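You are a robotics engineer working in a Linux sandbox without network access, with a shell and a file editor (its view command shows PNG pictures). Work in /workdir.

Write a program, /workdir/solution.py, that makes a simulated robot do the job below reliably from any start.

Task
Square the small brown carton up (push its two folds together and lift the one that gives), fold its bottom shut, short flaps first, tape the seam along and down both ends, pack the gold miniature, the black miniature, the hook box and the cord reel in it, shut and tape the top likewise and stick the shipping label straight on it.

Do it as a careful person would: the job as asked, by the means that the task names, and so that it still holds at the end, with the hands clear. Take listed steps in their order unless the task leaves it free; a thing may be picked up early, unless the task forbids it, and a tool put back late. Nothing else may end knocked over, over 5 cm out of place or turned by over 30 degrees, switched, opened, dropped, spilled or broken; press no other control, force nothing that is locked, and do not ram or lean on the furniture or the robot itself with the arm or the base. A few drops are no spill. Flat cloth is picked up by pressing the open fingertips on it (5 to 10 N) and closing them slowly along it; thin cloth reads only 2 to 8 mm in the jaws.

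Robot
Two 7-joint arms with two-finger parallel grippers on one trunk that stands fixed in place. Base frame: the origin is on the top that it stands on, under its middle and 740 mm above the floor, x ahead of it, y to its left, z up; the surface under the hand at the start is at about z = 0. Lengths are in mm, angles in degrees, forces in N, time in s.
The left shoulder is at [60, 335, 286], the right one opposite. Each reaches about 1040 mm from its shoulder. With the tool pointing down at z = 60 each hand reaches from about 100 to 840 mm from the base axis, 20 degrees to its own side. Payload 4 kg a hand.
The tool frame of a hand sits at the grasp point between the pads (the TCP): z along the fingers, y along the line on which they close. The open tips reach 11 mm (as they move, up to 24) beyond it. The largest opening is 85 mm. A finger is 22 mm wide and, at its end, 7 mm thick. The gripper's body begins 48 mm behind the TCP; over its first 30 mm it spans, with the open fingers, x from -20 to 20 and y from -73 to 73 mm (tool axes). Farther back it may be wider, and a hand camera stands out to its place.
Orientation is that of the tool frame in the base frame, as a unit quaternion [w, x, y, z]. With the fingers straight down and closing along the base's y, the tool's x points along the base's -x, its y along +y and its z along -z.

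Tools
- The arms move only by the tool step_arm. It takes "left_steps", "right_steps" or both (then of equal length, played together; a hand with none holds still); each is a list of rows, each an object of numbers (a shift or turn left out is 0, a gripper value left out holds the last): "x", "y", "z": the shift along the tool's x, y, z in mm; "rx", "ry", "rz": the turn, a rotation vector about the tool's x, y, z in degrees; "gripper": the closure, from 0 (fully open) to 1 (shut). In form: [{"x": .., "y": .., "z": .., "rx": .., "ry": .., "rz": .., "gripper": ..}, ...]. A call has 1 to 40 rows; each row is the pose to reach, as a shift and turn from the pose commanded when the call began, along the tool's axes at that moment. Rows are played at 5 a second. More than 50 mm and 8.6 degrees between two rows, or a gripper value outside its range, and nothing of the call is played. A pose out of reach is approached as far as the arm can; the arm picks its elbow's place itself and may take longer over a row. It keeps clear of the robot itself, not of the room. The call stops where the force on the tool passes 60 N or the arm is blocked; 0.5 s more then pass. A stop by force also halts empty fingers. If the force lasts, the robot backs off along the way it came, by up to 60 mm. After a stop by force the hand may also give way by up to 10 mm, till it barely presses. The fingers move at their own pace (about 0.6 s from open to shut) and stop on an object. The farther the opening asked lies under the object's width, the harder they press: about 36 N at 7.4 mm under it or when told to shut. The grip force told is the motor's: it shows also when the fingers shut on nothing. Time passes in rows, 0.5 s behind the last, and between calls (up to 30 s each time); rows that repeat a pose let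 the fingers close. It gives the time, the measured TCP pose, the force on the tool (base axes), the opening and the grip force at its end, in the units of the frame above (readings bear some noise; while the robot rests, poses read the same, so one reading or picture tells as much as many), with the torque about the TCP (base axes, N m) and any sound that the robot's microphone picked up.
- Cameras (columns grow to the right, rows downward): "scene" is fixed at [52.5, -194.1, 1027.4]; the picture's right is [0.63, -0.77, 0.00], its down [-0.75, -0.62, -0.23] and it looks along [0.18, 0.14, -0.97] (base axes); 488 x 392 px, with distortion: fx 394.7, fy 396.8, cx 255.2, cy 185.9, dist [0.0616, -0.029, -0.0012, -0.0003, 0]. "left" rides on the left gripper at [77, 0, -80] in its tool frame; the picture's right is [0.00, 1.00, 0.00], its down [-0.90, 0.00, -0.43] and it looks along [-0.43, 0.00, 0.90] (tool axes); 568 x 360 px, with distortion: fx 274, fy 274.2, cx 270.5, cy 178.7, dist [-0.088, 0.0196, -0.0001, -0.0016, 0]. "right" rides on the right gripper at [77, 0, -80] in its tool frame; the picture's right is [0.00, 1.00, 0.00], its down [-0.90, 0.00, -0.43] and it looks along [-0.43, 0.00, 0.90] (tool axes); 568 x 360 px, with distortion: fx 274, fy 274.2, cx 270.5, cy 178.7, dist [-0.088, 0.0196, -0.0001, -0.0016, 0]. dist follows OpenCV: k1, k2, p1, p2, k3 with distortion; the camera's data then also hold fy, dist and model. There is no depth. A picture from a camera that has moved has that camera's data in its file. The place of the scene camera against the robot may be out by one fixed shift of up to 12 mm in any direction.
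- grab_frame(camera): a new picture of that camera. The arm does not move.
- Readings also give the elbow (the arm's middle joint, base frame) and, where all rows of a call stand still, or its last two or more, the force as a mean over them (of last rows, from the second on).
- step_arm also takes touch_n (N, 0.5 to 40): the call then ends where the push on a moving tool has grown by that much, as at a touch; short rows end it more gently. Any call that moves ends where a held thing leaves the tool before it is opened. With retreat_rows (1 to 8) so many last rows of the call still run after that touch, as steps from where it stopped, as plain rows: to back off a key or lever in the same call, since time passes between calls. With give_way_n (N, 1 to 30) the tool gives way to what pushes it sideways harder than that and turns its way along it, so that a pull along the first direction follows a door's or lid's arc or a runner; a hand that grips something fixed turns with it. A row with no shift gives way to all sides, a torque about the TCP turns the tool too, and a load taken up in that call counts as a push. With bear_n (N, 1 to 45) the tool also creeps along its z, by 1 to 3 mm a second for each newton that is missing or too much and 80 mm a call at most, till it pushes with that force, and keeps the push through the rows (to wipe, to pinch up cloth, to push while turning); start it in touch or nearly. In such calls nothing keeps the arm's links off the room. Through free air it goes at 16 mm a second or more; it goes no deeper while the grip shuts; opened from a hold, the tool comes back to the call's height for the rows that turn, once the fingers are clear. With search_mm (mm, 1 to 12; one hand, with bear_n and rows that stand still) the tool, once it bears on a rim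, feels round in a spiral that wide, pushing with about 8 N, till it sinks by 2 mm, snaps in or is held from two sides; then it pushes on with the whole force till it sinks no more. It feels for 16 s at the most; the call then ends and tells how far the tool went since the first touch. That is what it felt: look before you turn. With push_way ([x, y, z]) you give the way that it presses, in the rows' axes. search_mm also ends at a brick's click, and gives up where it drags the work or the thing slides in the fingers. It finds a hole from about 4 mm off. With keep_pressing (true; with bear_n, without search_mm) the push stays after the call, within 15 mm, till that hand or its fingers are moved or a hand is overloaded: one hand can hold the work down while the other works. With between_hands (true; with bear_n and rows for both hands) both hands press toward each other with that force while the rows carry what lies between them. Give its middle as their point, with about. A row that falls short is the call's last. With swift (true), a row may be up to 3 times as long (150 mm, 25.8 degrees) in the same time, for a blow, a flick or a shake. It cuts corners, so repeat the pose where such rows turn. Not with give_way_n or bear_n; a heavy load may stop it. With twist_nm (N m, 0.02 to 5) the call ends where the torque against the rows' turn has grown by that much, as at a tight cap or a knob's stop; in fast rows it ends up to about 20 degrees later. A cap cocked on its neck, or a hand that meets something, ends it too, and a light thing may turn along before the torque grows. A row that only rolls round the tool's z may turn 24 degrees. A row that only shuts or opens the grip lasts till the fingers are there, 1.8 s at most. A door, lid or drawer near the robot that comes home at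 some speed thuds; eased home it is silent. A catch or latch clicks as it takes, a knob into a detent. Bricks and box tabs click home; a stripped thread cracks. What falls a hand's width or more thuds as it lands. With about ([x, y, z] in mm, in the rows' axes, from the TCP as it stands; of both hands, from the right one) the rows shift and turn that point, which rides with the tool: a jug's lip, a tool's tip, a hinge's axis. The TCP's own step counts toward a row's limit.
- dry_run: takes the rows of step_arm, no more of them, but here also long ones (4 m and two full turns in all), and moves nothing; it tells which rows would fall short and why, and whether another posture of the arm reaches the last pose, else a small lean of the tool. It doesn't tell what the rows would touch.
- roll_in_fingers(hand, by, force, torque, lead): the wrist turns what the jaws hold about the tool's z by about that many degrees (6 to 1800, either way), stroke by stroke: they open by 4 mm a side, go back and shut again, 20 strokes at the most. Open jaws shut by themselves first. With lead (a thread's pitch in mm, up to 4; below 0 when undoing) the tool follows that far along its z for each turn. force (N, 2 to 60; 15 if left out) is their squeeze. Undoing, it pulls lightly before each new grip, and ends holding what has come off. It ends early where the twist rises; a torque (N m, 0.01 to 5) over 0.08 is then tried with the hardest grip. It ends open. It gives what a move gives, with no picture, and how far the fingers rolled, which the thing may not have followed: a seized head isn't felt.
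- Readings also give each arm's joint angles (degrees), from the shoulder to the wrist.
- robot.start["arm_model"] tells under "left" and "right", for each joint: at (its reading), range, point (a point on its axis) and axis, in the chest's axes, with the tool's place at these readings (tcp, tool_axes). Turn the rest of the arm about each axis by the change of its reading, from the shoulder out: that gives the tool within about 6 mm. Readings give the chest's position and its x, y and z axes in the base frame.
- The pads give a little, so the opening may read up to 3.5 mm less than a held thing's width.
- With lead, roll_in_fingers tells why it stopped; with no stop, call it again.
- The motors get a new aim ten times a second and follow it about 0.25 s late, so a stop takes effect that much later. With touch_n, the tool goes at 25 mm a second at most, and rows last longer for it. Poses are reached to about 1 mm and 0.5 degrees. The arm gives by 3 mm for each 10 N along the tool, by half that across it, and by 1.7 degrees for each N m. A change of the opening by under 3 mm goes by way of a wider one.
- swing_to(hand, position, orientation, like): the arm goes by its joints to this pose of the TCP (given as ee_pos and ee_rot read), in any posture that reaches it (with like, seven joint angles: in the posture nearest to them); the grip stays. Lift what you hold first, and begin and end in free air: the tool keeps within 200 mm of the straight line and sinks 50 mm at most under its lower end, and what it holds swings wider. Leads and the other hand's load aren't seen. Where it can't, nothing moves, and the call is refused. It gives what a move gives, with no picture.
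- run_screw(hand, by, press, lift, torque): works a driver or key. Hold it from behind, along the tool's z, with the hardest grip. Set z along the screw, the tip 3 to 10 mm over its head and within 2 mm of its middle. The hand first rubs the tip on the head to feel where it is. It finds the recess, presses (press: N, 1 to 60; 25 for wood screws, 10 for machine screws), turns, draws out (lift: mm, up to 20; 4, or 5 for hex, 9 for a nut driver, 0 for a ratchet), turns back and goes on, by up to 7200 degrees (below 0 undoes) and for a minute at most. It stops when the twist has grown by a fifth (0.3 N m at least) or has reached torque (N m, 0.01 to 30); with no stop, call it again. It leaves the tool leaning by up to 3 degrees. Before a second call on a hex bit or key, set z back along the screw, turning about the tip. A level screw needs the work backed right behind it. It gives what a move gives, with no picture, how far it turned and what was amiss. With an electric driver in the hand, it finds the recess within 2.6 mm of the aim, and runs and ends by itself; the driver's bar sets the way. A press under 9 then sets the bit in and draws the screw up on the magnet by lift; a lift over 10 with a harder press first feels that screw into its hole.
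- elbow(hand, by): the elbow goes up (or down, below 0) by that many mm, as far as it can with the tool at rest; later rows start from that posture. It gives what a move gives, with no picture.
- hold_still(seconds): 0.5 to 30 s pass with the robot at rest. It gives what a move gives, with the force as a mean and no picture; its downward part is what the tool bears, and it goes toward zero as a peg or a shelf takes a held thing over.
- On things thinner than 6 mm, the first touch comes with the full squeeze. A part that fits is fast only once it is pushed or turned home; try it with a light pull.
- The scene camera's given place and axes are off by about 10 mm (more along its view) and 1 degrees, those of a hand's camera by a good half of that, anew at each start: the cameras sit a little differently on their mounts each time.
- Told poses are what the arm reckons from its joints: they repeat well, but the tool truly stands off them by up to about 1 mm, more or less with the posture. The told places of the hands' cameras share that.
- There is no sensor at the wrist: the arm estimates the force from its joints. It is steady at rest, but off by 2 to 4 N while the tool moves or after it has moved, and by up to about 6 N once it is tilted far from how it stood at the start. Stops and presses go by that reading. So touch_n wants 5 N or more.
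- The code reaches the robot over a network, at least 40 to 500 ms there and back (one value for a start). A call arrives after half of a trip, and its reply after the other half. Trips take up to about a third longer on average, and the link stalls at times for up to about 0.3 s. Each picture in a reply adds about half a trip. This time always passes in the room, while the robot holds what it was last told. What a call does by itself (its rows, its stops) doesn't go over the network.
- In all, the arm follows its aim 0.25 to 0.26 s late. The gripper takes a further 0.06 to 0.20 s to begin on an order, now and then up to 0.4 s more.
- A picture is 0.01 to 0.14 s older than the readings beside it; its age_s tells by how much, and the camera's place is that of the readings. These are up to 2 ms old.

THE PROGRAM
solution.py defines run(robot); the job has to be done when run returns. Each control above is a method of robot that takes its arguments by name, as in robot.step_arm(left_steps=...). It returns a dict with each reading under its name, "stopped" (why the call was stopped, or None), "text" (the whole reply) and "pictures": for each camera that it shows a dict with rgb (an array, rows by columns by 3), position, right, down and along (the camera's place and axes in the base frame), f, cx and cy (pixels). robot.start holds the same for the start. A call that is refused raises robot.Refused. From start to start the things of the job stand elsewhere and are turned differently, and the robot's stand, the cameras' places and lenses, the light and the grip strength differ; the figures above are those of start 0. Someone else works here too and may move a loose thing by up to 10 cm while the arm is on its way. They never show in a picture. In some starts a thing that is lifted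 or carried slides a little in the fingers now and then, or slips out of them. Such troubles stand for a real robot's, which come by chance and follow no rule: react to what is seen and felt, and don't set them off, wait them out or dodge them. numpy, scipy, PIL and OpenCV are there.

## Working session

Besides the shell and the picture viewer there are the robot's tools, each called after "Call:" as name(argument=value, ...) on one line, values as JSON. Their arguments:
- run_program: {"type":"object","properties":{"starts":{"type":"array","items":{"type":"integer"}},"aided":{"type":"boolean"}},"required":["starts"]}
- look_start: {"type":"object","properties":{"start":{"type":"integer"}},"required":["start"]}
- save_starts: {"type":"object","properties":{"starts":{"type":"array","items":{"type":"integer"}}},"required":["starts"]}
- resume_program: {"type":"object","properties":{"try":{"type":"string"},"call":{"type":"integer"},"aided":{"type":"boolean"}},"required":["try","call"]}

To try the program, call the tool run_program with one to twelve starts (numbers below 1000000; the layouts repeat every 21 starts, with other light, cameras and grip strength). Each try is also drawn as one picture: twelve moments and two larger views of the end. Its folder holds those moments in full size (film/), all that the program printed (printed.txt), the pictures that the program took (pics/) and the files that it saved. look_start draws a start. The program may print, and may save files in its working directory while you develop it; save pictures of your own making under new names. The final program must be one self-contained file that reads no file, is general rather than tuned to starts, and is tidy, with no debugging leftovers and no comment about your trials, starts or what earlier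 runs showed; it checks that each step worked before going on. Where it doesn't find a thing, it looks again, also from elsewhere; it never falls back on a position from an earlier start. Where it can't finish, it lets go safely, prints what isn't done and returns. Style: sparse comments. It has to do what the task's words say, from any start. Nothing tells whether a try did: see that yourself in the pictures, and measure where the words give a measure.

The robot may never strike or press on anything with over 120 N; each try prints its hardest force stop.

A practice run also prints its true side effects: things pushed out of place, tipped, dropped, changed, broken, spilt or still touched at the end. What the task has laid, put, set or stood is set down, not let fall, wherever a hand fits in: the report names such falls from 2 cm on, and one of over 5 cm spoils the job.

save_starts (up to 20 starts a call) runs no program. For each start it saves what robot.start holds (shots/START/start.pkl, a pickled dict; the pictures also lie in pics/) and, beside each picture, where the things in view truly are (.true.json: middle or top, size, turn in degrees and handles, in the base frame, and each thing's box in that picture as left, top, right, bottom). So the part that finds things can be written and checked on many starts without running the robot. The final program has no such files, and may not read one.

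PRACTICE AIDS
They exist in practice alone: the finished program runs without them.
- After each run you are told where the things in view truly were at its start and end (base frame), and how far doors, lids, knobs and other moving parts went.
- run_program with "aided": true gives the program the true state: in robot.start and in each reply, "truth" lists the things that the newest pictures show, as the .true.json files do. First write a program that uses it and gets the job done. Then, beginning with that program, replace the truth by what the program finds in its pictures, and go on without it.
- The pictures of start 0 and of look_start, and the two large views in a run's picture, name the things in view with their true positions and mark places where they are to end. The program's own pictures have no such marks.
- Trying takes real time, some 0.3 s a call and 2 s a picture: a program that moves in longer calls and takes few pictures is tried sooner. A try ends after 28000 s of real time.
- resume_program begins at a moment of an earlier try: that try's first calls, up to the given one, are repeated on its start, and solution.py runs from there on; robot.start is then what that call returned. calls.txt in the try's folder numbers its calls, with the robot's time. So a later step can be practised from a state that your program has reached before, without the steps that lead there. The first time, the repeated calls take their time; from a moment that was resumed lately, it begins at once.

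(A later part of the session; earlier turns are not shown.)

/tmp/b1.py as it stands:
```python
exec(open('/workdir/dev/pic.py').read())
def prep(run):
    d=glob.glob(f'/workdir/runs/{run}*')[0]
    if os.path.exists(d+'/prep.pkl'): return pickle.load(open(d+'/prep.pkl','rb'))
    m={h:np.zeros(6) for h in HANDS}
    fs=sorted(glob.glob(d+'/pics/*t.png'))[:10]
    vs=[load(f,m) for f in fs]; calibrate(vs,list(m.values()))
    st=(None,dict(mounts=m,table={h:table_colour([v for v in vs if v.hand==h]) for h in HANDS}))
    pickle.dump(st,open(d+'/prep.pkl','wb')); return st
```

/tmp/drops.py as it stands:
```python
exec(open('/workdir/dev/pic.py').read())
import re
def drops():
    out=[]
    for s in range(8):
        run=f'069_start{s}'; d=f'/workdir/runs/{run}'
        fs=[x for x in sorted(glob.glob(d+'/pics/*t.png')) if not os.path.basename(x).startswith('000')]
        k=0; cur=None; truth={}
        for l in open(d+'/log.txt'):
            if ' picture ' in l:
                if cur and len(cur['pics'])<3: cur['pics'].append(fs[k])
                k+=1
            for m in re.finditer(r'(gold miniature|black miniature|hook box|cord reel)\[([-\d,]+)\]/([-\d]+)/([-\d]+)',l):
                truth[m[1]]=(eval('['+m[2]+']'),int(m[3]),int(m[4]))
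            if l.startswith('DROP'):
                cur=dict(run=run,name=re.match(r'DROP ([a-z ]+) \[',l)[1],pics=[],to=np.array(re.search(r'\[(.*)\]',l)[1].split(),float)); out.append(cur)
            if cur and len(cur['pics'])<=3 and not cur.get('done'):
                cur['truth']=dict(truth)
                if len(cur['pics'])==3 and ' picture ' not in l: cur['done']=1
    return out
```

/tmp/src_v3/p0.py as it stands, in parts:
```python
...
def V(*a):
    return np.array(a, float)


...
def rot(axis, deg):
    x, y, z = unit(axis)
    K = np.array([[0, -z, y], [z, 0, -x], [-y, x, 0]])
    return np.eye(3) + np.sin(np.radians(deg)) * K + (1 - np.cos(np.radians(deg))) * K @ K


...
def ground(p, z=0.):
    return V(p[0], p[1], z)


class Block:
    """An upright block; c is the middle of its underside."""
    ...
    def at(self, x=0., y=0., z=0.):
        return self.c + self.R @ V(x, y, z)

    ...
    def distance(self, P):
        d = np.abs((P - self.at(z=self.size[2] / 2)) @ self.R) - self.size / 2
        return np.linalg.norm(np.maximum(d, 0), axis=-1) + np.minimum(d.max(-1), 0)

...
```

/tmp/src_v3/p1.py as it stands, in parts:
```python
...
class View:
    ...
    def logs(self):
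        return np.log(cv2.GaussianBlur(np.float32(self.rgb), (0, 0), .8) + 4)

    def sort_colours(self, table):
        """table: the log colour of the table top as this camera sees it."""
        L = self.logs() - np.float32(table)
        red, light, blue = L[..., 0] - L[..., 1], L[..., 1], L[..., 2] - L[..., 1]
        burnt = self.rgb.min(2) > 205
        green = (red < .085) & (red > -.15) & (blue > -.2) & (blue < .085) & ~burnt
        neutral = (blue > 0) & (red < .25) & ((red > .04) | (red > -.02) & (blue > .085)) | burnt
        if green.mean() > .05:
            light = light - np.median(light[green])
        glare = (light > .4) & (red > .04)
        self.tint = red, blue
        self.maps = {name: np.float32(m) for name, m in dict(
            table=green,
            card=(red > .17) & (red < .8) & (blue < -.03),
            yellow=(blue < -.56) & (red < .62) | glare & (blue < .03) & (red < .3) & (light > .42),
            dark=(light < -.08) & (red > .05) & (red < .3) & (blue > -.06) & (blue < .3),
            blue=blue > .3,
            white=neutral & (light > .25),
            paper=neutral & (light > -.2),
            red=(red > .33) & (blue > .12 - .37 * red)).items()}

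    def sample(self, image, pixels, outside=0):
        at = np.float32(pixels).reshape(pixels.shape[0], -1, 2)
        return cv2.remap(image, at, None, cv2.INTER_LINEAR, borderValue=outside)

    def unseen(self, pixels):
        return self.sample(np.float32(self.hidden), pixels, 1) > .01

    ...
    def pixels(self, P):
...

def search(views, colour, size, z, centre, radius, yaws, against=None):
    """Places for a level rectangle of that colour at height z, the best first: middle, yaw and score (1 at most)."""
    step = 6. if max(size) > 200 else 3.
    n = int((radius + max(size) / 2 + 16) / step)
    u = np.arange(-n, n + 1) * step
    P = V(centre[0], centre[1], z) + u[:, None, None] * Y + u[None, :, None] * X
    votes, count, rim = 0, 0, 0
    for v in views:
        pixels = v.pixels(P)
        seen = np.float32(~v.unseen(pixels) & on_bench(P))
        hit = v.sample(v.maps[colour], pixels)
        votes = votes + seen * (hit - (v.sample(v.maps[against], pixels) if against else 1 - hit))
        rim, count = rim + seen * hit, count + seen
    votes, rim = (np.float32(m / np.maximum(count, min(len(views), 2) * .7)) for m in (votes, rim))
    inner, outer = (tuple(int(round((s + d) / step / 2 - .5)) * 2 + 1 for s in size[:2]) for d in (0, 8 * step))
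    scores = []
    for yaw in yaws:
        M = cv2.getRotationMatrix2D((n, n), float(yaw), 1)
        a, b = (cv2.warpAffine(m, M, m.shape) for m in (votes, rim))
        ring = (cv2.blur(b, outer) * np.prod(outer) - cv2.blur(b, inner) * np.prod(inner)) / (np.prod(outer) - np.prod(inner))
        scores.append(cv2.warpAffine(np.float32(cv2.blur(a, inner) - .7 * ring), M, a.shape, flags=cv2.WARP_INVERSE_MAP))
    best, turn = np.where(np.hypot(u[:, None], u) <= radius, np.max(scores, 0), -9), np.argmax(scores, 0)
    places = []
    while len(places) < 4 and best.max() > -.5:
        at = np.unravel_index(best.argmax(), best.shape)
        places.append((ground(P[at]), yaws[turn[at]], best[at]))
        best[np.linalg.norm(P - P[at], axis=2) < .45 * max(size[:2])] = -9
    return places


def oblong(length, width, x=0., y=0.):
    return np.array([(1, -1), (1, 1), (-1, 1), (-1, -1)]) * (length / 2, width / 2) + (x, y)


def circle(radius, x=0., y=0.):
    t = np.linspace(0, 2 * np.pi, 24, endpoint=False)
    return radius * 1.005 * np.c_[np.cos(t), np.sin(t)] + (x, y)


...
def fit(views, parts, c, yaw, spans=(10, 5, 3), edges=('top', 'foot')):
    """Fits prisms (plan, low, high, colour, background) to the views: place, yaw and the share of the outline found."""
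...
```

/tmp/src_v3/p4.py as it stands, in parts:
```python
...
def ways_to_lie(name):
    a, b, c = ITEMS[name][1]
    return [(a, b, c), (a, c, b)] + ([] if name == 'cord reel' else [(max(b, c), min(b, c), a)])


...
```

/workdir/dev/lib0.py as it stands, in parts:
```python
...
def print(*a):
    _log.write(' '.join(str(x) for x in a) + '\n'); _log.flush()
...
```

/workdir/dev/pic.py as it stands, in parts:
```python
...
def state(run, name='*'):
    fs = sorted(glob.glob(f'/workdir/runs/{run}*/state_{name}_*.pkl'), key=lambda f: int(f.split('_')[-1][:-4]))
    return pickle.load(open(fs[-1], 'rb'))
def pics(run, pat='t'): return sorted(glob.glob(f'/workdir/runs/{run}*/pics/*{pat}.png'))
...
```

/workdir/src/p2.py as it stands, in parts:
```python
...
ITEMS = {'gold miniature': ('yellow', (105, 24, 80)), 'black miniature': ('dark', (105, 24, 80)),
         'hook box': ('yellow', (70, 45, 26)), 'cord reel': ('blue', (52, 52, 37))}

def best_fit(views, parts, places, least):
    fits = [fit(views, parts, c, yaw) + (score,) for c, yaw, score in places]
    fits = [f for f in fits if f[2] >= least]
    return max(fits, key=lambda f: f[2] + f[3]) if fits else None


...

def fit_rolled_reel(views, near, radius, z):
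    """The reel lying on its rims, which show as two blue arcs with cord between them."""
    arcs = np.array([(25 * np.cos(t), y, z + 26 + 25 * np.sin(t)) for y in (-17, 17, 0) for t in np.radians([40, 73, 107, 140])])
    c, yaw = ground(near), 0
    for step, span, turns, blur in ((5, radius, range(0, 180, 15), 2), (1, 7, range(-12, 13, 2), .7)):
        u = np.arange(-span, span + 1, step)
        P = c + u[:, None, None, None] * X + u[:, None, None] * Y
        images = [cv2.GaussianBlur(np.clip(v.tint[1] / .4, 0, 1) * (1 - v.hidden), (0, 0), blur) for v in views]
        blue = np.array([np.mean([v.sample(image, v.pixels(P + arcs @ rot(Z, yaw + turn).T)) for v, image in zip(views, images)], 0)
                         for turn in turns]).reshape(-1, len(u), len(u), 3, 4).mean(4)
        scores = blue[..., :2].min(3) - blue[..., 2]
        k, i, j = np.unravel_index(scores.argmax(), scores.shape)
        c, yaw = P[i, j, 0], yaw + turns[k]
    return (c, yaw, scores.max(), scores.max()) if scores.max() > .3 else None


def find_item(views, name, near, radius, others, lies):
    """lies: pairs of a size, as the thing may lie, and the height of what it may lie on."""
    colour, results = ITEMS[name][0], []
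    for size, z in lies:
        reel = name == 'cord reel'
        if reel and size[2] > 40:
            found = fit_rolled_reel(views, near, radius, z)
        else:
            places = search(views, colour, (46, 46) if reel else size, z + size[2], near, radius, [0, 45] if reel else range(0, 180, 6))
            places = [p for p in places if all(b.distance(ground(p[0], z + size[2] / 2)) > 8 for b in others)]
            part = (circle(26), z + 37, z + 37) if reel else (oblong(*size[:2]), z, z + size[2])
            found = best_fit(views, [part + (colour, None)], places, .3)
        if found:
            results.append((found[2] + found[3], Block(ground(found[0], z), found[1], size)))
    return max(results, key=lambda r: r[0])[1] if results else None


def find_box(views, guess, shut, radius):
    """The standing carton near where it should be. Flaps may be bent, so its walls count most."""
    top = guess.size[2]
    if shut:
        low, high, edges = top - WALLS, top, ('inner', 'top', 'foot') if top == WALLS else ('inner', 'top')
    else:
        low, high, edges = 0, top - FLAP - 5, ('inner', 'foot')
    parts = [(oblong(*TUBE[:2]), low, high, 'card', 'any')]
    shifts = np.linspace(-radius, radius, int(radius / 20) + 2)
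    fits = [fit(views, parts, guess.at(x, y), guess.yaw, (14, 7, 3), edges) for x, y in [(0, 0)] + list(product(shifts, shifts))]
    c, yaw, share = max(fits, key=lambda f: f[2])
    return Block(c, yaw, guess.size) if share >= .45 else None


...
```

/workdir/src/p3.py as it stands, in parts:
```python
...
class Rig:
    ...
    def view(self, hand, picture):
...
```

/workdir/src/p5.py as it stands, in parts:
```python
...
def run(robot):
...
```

View /workdir/m0.png

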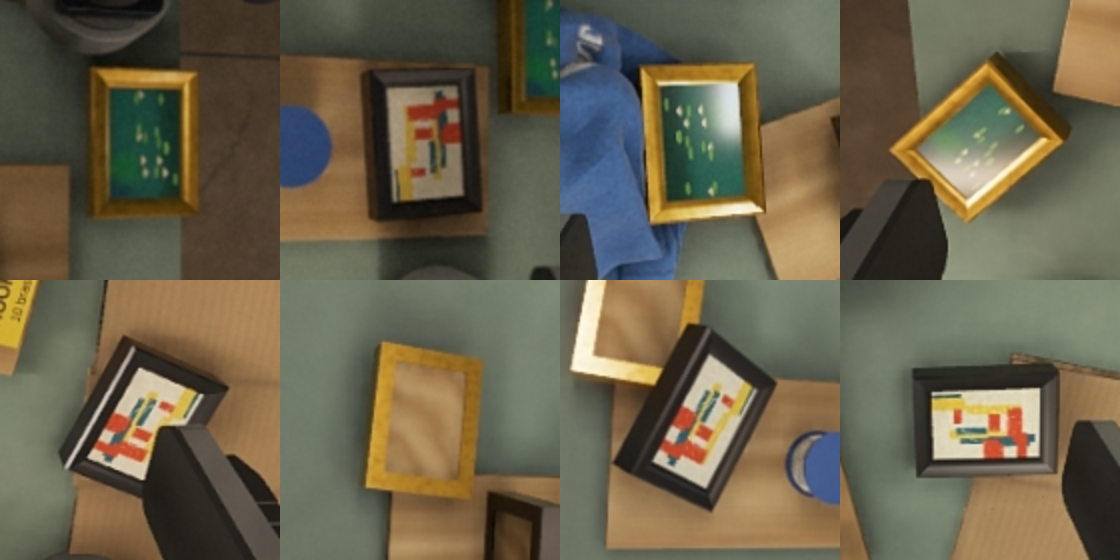

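```bash
cd /workdir; cp -r src /tmp/src_v4; python3 - <<'E'
import re
p='/workdir/src/p1.py'; s=open(p).read()
s=s.replace('''def search(views, colour, size, z, centre, radius, yaws, against=None):
    """Places for a level rectangle of that colour at height z, the best first: middle, yaw and score (1 at most)."""
''','''def search(views, colour, size, z, centre, radius, yaws, against=None, bar=None):
    """Places for a level rectangle of that colour at height z, the best first: middle, yaw and score (1 at most).

    With bar, only a frame of that width has the colour."""
''')
old=s[s.index("    inner, outer = (tuple(int(round"):s.index("    best, turn = np.where(np.hypot")]
new='''
    def mean(image, grown, hole=None):
        """Over the rectangle grown by that much, less the one grown by hole."""
        sizes = [tuple(int(round((s + 2 * d) / step / 2 - .5)) * 2 + 1 for s in size[:2]) for d in (grown, hole) if d is not None]
        areas = np.prod(sizes, axis=1) * (1, -1)[:len(sizes)]
        return np.float32(sum(cv2.blur(image, s) * (area / areas.sum()) for s, area in zip(sizes, areas)))

    scores = []
    for yaw in yaws:
        M = cv2.getRotationMatrix2D((n, n), float(yaw), 1)
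        a, b = (cv2.warpAffine(m, M, m.shape) for m in (votes, rim))
        scores.append(cv2.warpAffine(mean(a, 0, bar and -bar) - np.float32(.7) * mean(b, 4 * step, 0), M, a.shape, flags=cv2.WARP_INVERSE_MAP))
'''
s=s.replace(old,new); open(p,'w').write(s)
p='/workdir/src/p2.py'; s=open(p).read()
old=s[s.index("def fit_rolled_reel"):s.index("def find_box")]
new='''def fit_rolled_reel(views, near, radius, z):
    """The reel lying on its rims, which show as two blue arcs with cord between them and no blue beside them."""
    arcs = np.array([(25 * np.cos(t), y, z + 26 + 25 * np.sin(t)) for y in (-17, 17, 0) for t in np.radians([40, 73, 107, 140])])
    arcs = np.vstack([arcs, np.c_[circle(48)[::6], np.full(4, z + 26)]])
    c, yaw = ground(near), 0
    for step, span, turns, blur in ((5, radius, range(0, 180, 15), 2), (1, 7, range(-12, 13, 2), .7)):
        u = np.arange(-span, span + 1, step)
        P = c + u[:, None, None, None] * X + u[:, None, None] * Y
        images = [cv2.GaussianBlur(np.clip(v.tint[1] / .4, 0, 1) * (1 - v.hidden), (0, 0), blur) for v in views]
        seen = sum(~v.unseen(v.pixels(P + (z + 40) * Z)) for v in views)
        blue = np.array([sum(v.sample(image, v.pixels(P + arcs @ rot(Z, yaw + turn).T)) for v, image in zip(views, images))
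                         for turn in turns]).reshape(-1, len(u), len(u), 4, 4).mean(4)
        scores = (blue[..., :2].min(3) - blue[..., 2:].sum(3)) / np.maximum(seen, min(len(views), 2))
        k, i, j = np.unravel_index(scores.argmax(), scores.shape)
        c, yaw = P[i, j, 0], yaw + turns[k]
    return (c, yaw, scores.max(), scores.max()) if scores.max() > .25 else None


def find_item(views, name, near, radius, others, lies, least=-1):
    """lies: pairs of a size, as the thing may lie, and the height of what it may lie on."""
    colour, results = ITEMS[name][0], []
    for size, z in lies:
        reel = name == 'cord reel'
        if reel and size[2] > 40:
            found = fit_rolled_reel(views, near, radius, z)
        else:
            places = search(views, colour, (46, 46) if reel else size, z + size[2], near, radius, [0, 45] if reel else range(0, 180, 6),
                            bar=12 if size[1] > 72 else None)
            places = [p for p in places if all(b.distance(ground(p[0], z + size[2] / 2)) > 8 for b in others)]
            part = (circle(26), z + 37, z + 37) if reel else (oblong(*size[:2]), z, z + size[2])
            found = best_fit(views, [part + (colour, None)], places, .3)
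        if found and found[2] + found[3] > least:
            results.append((found[2] + found[3], Block(ground(found[0], z), found[1], size)))
    return max(results, key=lambda r: r[0])[1] if results else None


'''
s=s.replace(old,new); open(p,'w').write(s)
p='/workdir/src/p4.py'; s=open(p).read()
s=s.replace("""([] if name == 'cord reel' else [(max(b, c), min(b, c), a)])""","""[(b, c, a)] * (name == 'hook box')""")
open(p,'w').write(s)
E
cat > /tmp/d3.py <<'E'
exec(open('/tmp/drops.py').read())
from multiprocessing import Pool
def one(d):
    st=state(d['run'],'surv'); vs=[view(f,st) for f in d['pics']]; name=d['name']; t=d['truth'][name]
    others=[Block((c[0],c[1],0),0,(90,90,100)) for k,(c,y,tl) in d['truth'].items() if k!=name and ITEMS[k][0]==ITEMS[name][0]]
    res=[]
    for size in ways_to_lie(name):
        for z in (0,6,11) if size[1]>72 else (0,11):
            global S
            colour=ITEMS[name][0]; reel=name=='cord reel'
            if reel and size[2]>40: f=fit_rolled_reel(vs,V(280,150,0),380,z); fs=[f] if f else []
            else:
                places = search(vs, colour, (46, 46) if reel else size, z + size[2], V(280,150,0), 380, [0, 45] if reel else range(0, 180, 6), bar=12 if size[1] > 72 else None)
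                places = [p for p in places if all(b.distance(ground(p[0], z + size[2] / 2)) > 8 for b in others)]
                part = (circle(26), z + 37, z + 37) if reel else (oblong(*size[:2]), z, z + size[2])
                fs=[f for f in (best_fit(vs,[part+(colour,None)],[p],.3) for p in places) if f]
            res+=[(f[2]+f[3],f,size,z) for f in fs]
    res.sort(key=lambda r:-r[0])
    def sh(r): return f"{r[1][0][:2].round()}/{r[1][1]:.0f} h{r[2][2]} z{r[3]} {r[1][2]:.2f}+{r[1][3]:.2f}"
    far=[r for r in res if np.linalg.norm(r[1][0][:2]-t[0][:2])>60]
    alt=[r for r in res if r[2]!=res[0][2] and np.linalg.norm(r[1][0][:2]-t[0][:2])<=60]
    return f"{d['run'][-1]} {name[:4]} {t} | {sh(res[0]) if res else None} | alt {alt and round(alt[0][0],2)} | far {sh(far[0]) if far else None}".replace('. ',' ').replace(', ',',')
cv2.setNumThreads(1)
with Pool(4) as p: print('\n'.join(p.map(one,sorted(drops(),key=lambda d:d['name']))))
E
time python3 /tmp/d3.py
```

```text
0 blac ([79,190,23],93,90) | [ 340 -237.]/-20 h80 z11 0.54+0.45 | alt 0.87 | far [ 340 -237.]/-20 h80 z11 0.54+0.45
1 blac ([421,226,51],-83,0) | [ 220 -166.]/49 h24 z11 0.33+0.11 | alt [] | far [ 220 -166.]/49 h24 z11 0.33+0.11
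3 blac ([216,142,51],159,0) | [217 141.]/159 h80 z11 0.48+0.27 | alt [] | far [ 58 341.]/123 h24 z0 0.53+0.16
4 blac ([176,-29,21],-23,92) | [168 -36.]/155 h24 z0 0.70+0.46 | alt [] | far [ 50 330.]/153 h24 z0 0.43+0.02
5 blac ([253,164,51],-161,0) | [252 162.]/19 h80 z11 0.45+0.32 | alt [] | far [ 50 312.]/-12 h24 z6 0.59+0.10
6 blac ([320,172,41],-119,60) | [425 396.]/180 h80 z0 0.51+0.46 | alt [] | far [425 396.]/180 h80 z0 0.51+0.46
7 blac ([285,-16,18],94,88) | [285 -18.]/93 h24 z6 0.68+0.68 | alt [] | far [ 67 346.]/109 h24 z0 0.43+0.07
0 cord ([154,160,30],97,0) | [154 161.]/-0 h37 z11 0.93+0.79 | alt [] | far None
2 cord ([357,36,26],-176,90) | [355  37.]/4 h52 z0 0.85+0.85 | alt [] | far [563 163.]/67 h37 z11 0.42+0.16
3 cord ([489,344,26],-16,90) | None | alt [] | far None
4 cord ([431,170,19],-110,180) | [432 169.]/-0 h37 z0 0.96+0.79 | alt [] | far None
6 cord ([219,204,37],-117,90) | [222 205.]/58 h52 z11 0.73+0.73 | alt [] | far None
7 cord ([298,63,26],-169,90) | [300  63.]/9 h52 z0 0.90+0.90 | alt [] | far None
0 gold ([-35,115,12],90,90) | [-35 115.]/89 h24 z0 0.83+0.46 | alt [] | far [-31  22.]/89 h24 z11 0.40+0.06
1 gold ([559,215,24],-87,89) | [559 215.]/93 h24 z6 0.65+0.63 | alt [] | far None
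2 gold ([383,101,51],-87,0) | [382 101.]/93 h80 z11 0.61+0.68 | alt [] | far None
3 gold ([266,99,51],-162,0) | [265  99.]/18 h80 z11 0.59+0.27 | alt [] | far None
4 gold ([235,384,12],131,90) | [237 384.]/131 h24 z0 0.92+0.33 | alt [] | far None
5 gold ([285,85,51],-145,0) | [285  83.]/34 h80 z11 0.78+0.38 | alt [] | far None
6 gold ([357,95,19],-98,89) | [357  96.]/84 h24 z6 0.79+0.67 | alt [] | far [192 234.]/84 h80 z11 0.30+0.03
7 gold ([377,93,47],-57,8) | [374  92.]/125 h80 z0 0.42+0.75 | alt [] | far None
0 hook ([236,138,24],76,0) | [235 139.]/76 h26 z11 0.87+0.61 | alt 1.14 | far None
1 hook ([284,194,24],-73,0) | [284 194.]/107 h26 z11 0.94+0.45 | alt 0.78 | far None
2 hook ([223,121,24],-93,0) | [221 121.]/87 h26 z11 0.86+0.37 | alt 0.66 | far None
3 hook ([246,167,24],157,180) | [247 166.]/156 h26 z11 0.82+0.77 | alt 1.08 | far None
4 hook ([271,81,24],-36,0) | [271  80.]/144 h26 z11 0.91+0.57 | alt 0.84 | far None
5 hook ([173,162,32],-131,55) | [171 158.]/62 h45 z0 0.40+0.51 | alt 0.59 | far None
6 hook ([161,197,34],-66,90) | [162 198.]/115 h45 z11 0.96+0.73 | alt 1.22 | far None
7 hook ([170,133,24],-87,0) | [169 132.]/93 h26 z11 0.97+0.65 | alt 1.13 | far None
real	0m17.608s
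user	0m30.682s
sys	0m3.678s
```

```bash
cd /workdir; python3 - <<'E'
exec(open('/tmp/drops.py').read())
rows=[]
for d in drops():
    if d['name']=='black miniature' and d['run'][-1] in '0135':
        t=d['truth'][d['name']]; st=state(d['run'],'surv'); row=[]
        for f in d['pics']:
            v=view(f,st); c=v.pixels(V(*t[0])).astype(int)
            a=v.rgb[...,::-1].copy(); b=a.copy(); b[v.maps['dark']>0]=(255,0,255)
            row+=[cv2.copyMakeBorder(x,200,200,200,200,0)[c[1]+135:c[1]+265,c[0]+135:c[0]+265] for x in (a,b)]
        rows.append(np.hstack(row))
cv2.imwrite('m0.png',cv2.resize(np.vstack(rows),None,fx=1.4,fy=1.4))
E
```

```text
(no output)
```

View /workdir/m0.png

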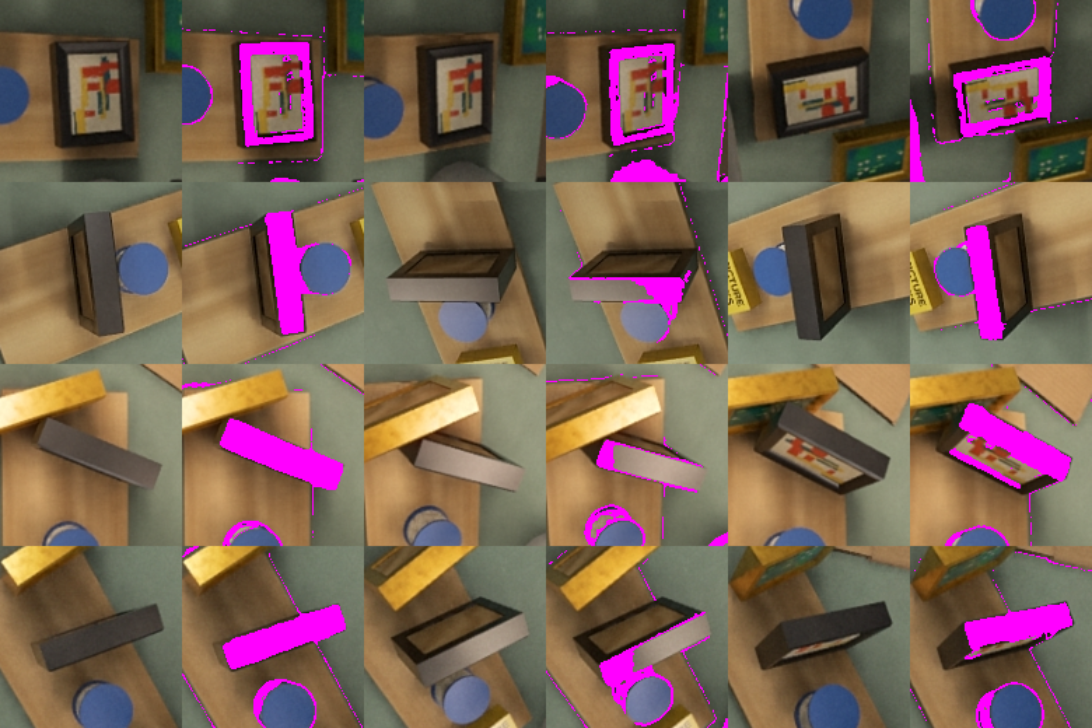

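```bash
cd /workdir; python3 - <<'E'
p='/workdir/src/p2.py'; s=open(p).read()
s=s.replace('''def best_fit(views, parts, places, least):
    fits = [fit(views, parts, c, yaw) + (score,) for c, yaw, score in places]''','''def best_fit(views, parts, places, least, **options):
    fits = [fit(views, parts, c, yaw, **options) + (score,) for c, yaw, score in places]''')
open(p,'w').write(s)
E
sed -i "s/best_fit(vs,\[part+(colour,None)\],\[p\],.3)/best_fit(vs,[part+(colour,None)],[p],.3,edges=('top','inner'))/; s/sorted(drops(),key=lambda d:d\['name'\])/[d for d in drops() if 'black' in d['name']]/" /tmp/d3.py; python3 /tmp/d3.py
cat > /tmp/d4.py <<'E'
exec(open('/tmp/b1.py').read())
from multiprocessing import Pool
def one(run):
    st=prep(run); L=[view(f,st) for f in pics(run)[:11] if 'left' in f]
    size=ITEMS['black miniature'][1]; out=[]
    places=search(L,'dark',size,91,V(260,200,0),270,range(0,180,6))
    for e in (('top','foot'),('top','inner')):
        fs=sorted([f for f in (best_fit(L,[(oblong(105,24),11,91,'dark',None)],[p],.1,edges=e) for p in places) if f],key=lambda f:-f[2]-f[3])
        out.append(fs)
    a,b=out[0][0],out[1][0]
    return f"{run[9:]}: d{np.linalg.norm(a[0]-b[0]):.1f} {a[2]:.2f}>{b[2]:.2f} +{b[3]:.2f} 2nd {max([f[2]+f[3] for f in out[1][1:]]+[0]):.2f}"
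cv2.setNumThreads(1)
with Pool(4) as p: print(' | '.join(p.map(one,[os.path.basename(d) for d in sorted(glob.glob('runs/06[78]_*'))])))
E
python3 /tmp/d4.py
```

```text
0 blac ([79,190,23],93,90) | [ 77 191.]/93 h24 z6 0.84+0.47 | alt [] | far [ 339 -247.]/3 h80 z11 0.81+0.45
1 blac ([421,226,51],-83,0) | [421 227.]/97 h80 z11 0.37+0.30 | alt [] | far [ 219 -170.]/48 h24 z11 0.38+0.11
3 blac ([216,142,51],159,0) | [218 141.]/159 h80 z11 0.40+0.27 | alt [] | far [591 -17.]/147 h24 z0 0.32+0.05
4 blac ([176,-29,21],-23,92) | [175 -31.]/156 h24 z6 0.68+0.47 | alt [] | far None
5 blac ([253,164,51],-161,0) | [253 163.]/19 h80 z11 0.47+0.32 | alt [] | far None
6 blac ([320,172,41],-119,60) | [571 412.]/61 h24 z0 0.79+0.09 | alt [] | far [571 412.]/61 h24 z0 0.79+0.09
7 blac ([285,-16,18],94,88) | [283 -18.]/92 h24 z0 0.81+0.69 | alt [] | far [ 90 329.]/79 h24 z0 0.52+0.07
62: d0.2 0.58>0.64 +0.65 2nd 0.76 | 63: d0.0 0.41>0.39 +0.70 2nd 0.53 | 65: d0.3 0.61>0.71 +0.29 2nd 0.19 | 68: d0.2 0.71>0.80 +0.62 2nd 0.21 | 69: d0.3 0.43>0.54 +0.54 2nd 0.34 | 71: d0.3 0.34>0.44 +0.55 2nd 0.00 | 72: d0.3 0.36>0.42 +0.31 2nd 0.00 | 75: d0.3 0.51>0.58 +0.61 2nd 0.00 | 77: d0.1 0.43>0.56 +0.54 2nd 0.15 | 78: d0.3 0.59>0.67 +0.65 2nd 0.00 | 81: d0.3 0.35>0.46 +0.55 2nd 0.40 | 82: d0.1 0.65>0.76 +0.43 2nd 0.00 | 100: d0.3 0.37>0.54 +0.62 2nd 0.18 | 101: d0.1 0.65>0.72 +0.58 2nd 0.17 | 83: d0.1 0.48>0.61 +0.56 2nd 0.00 | 84: d0.1 0.40>0.38 +0.71 2nd 0.52 | 85: d0.1 0.37>0.44 +0.56 2nd 0.00 | 87: d0.2 0.63>0.71 +0.72 2nd 0.00 | 88: d0.1 0.49>0.60 +0.60 2nd 0.00 | 91: d0.2 0.56>0.69 +0.58 2nd 0.00 | 94: d0.2 0.37>0.49 +0.58 2nd 0.00 | 95: d0.3 0.55>0.61 +0.46 2nd 0.00 | 97: d0.1 0.49>0.60 +0.53 2nd 0.00 | 98: d0.1 0.49>0.60 +0.55 2nd 0.00
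```

```bash
cd /workdir; python3 - <<'E'
exec(open('/tmp/drops.py').read())
for d in drops():
    if d['name']=='black miniature' and d['run'][-1] in '135':
        t=d['truth'][d['name']]; st=state(d['run'],'surv')
        b=Block((*t[0][:2],11),t[1],(105,24,80))
        for f in d['pics']:
            v=view(f,st); P=np.array([b.at(x,0,80) for x in (-35,0,35)])[None]
            L=v.logs()-st[1]['table']['left']; g=np.median(L[...,1][v.maps['table']>0])
            px=v.pixels(P); print(d['run'][-1],'red',v.sample(np.float32(v.tint[0]),px).round(2)*100,'blue',v.sample(np.float32(v.tint[1]),px).round(2)*100,'light',(v.sample(np.float32(L[...,1]),px)-g).round(2)*100)
E
grep -h "find_item.*105\.  *24" runs/066_*/log.txt | awk '{print $NF}' | tr -d '[]' | sort -n | head -12 | tr '\n' ' '; grep -c "find_item None" runs/066_*/log.txt | tr '\n' ' '
```

```text
1 red [[16. 14. 12.]] blue [[5. 7. 9.]] light [[-60. -62. -46.]]
1 red [[15. 17. 18.]] blue [[6. 5. 4.]] light [[ 10.   1. -19.]]
1 red [[14. 14. 14.]] blue [[ 6.  8. 10.]] light [[-70. -75. -76.]]
3 red [[15. 15. 17.]] blue [[9. 8. 8.]] light [[-58. -62. -44.]]
3 red [[16. 15. 15.]] blue [[7. 8. 7.]] light [[ 1. 22. 11.]]
3 red [[13. 14. 15.]] blue [[8. 8. 7.]] light [[-71. -83. -92.]]
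5 red [[16. 14. 16.]] blue [[9. 4. 6.]] light [[-73. -74. -63.]]
5 red [[17. 17. 17.]] blue [[5. 4. 3.]] light [[-22.  23.  23.]]
5 red [[14. 13. 16.]] blue [[ 8.  7. 11.]] light [[ -89.  -99. -105.]]
0.0 0.0 0.0 0.0 0.0 0.0 0.0 0.0 0.0 0.0 0.0 0.0 runs/066_start42/log.txt:0 runs/066_start43/log.txt:0 runs/066_start45/log.txt:0 runs/066_start46/log.txt:0 runs/066_start49/log.txt:0 runs/066_start51/log.txt:0 runs/066_start52/log.txt:0 runs/066_start53/log.txt:0 runs/066_start55/log.txt:0 runs/066_start56/log.txt:0 runs/066_start58/log.txt:3 runs/066_start59/log.txt:0 
```

```bash
cd /workdir; python3 - <<'E'
p='/workdir/src/p1.py'; s=open(p).read()
s=s.replace("""            dark=(light < -.08) & (red > .05) & (red < .3) & (blue > -.06) & (blue < .3),""","""            dark=(light < -.08) & (red > .05) & (red < .3) & (blue > -.06) & (blue < .3) | neutral & (light < .35) & (red > .1),""")
open(p,'w').write(s)
E
python3 /tmp/d3.py; sed -i 's/ d{np.linalg.norm(a\[0\]-b\[0\]):.1f} {a\[2\]:.2f}>/ {int(b[0][0])},{int(b[0][1])} /' /tmp/d4.py; python3 /tmp/d4.py
```

```text
0 blac ([79,190,23],93,90) | [ 77 191.]/93 h24 z6 0.84+0.50 | alt [] | far [ 337 -233.]/-10 h80 z11 0.55+0.45
1 blac ([421,226,51],-83,0) | [421 227.]/97 h80 z11 0.41+0.64 | alt [] | far [599  54.]/6 h24 z0 0.31+0.38
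3 blac ([216,142,51],159,0) | [218 141.]/159 h80 z11 0.51+0.73 | alt [] | far [598 -23.]/148 h24 z0 0.30+0.05
4 blac ([176,-29,21],-23,92) | [175 -29.]/156 h24 z6 0.72+0.56 | alt [] | far [563  17.]/2 h24 z0 0.47+0.43
5 blac ([253,164,51],-161,0) | [253 162.]/19 h80 z11 0.53+0.71 | alt [] | far None
6 blac ([320,172,41],-119,60) | None | alt [] | far None
7 blac ([285,-16,18],94,88) | [283 -18.]/92 h24 z0 0.80+0.78 | alt [] | far [ 35 358.]/122 h24 z0 0.68+0.01
62: 386,185 0.64 +0.65 2nd 0.76 | 63: 107,192 0.39 +0.70 2nd 0.53 | 65: 345,160 0.79 +0.63 2nd 0.19 | 68: 271,173 0.80 +0.62 2nd 0.21 | 69: 290,203 0.55 +0.55 2nd 0.45 | 71: 207,217 0.44 +0.55 2nd 0.34 | 72: 411,211 0.49 +0.58 2nd 0.00 | 75: 299,243 0.58 +0.61 2nd 0.00 | 77: 264,183 0.59 +0.58 2nd 0.00 | 78: 231,167 0.67 +0.69 2nd 0.00 | 81: 215,158 0.46 +0.55 2nd 0.28 | 82: 306,146 0.79 +0.60 2nd 0.00 | 100: 381,248 0.54 +0.62 2nd 0.18 | 101: 312,227 0.72 +0.58 2nd 0.19 | 83: 387,185 0.61 +0.56 2nd 0.00 | 84: 107,193 0.38 +0.71 2nd 0.52 | 85: 434,243 0.44 +0.56 2nd 0.00 | 87: 231,167 0.71 +0.72 2nd 0.15 | 88: 314,228 0.60 +0.60 2nd 0.00 | 91: 310,174 0.72 +0.61 2nd 0.00 | 94: 215,156 0.48 +0.57 2nd 0.00 | 95: 314,150 0.64 +0.71 2nd 0.00 | 97: 255,169 0.63 +0.57 2nd 0.38 | 98: 264,181 0.64 +0.59 2nd 0.00
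```

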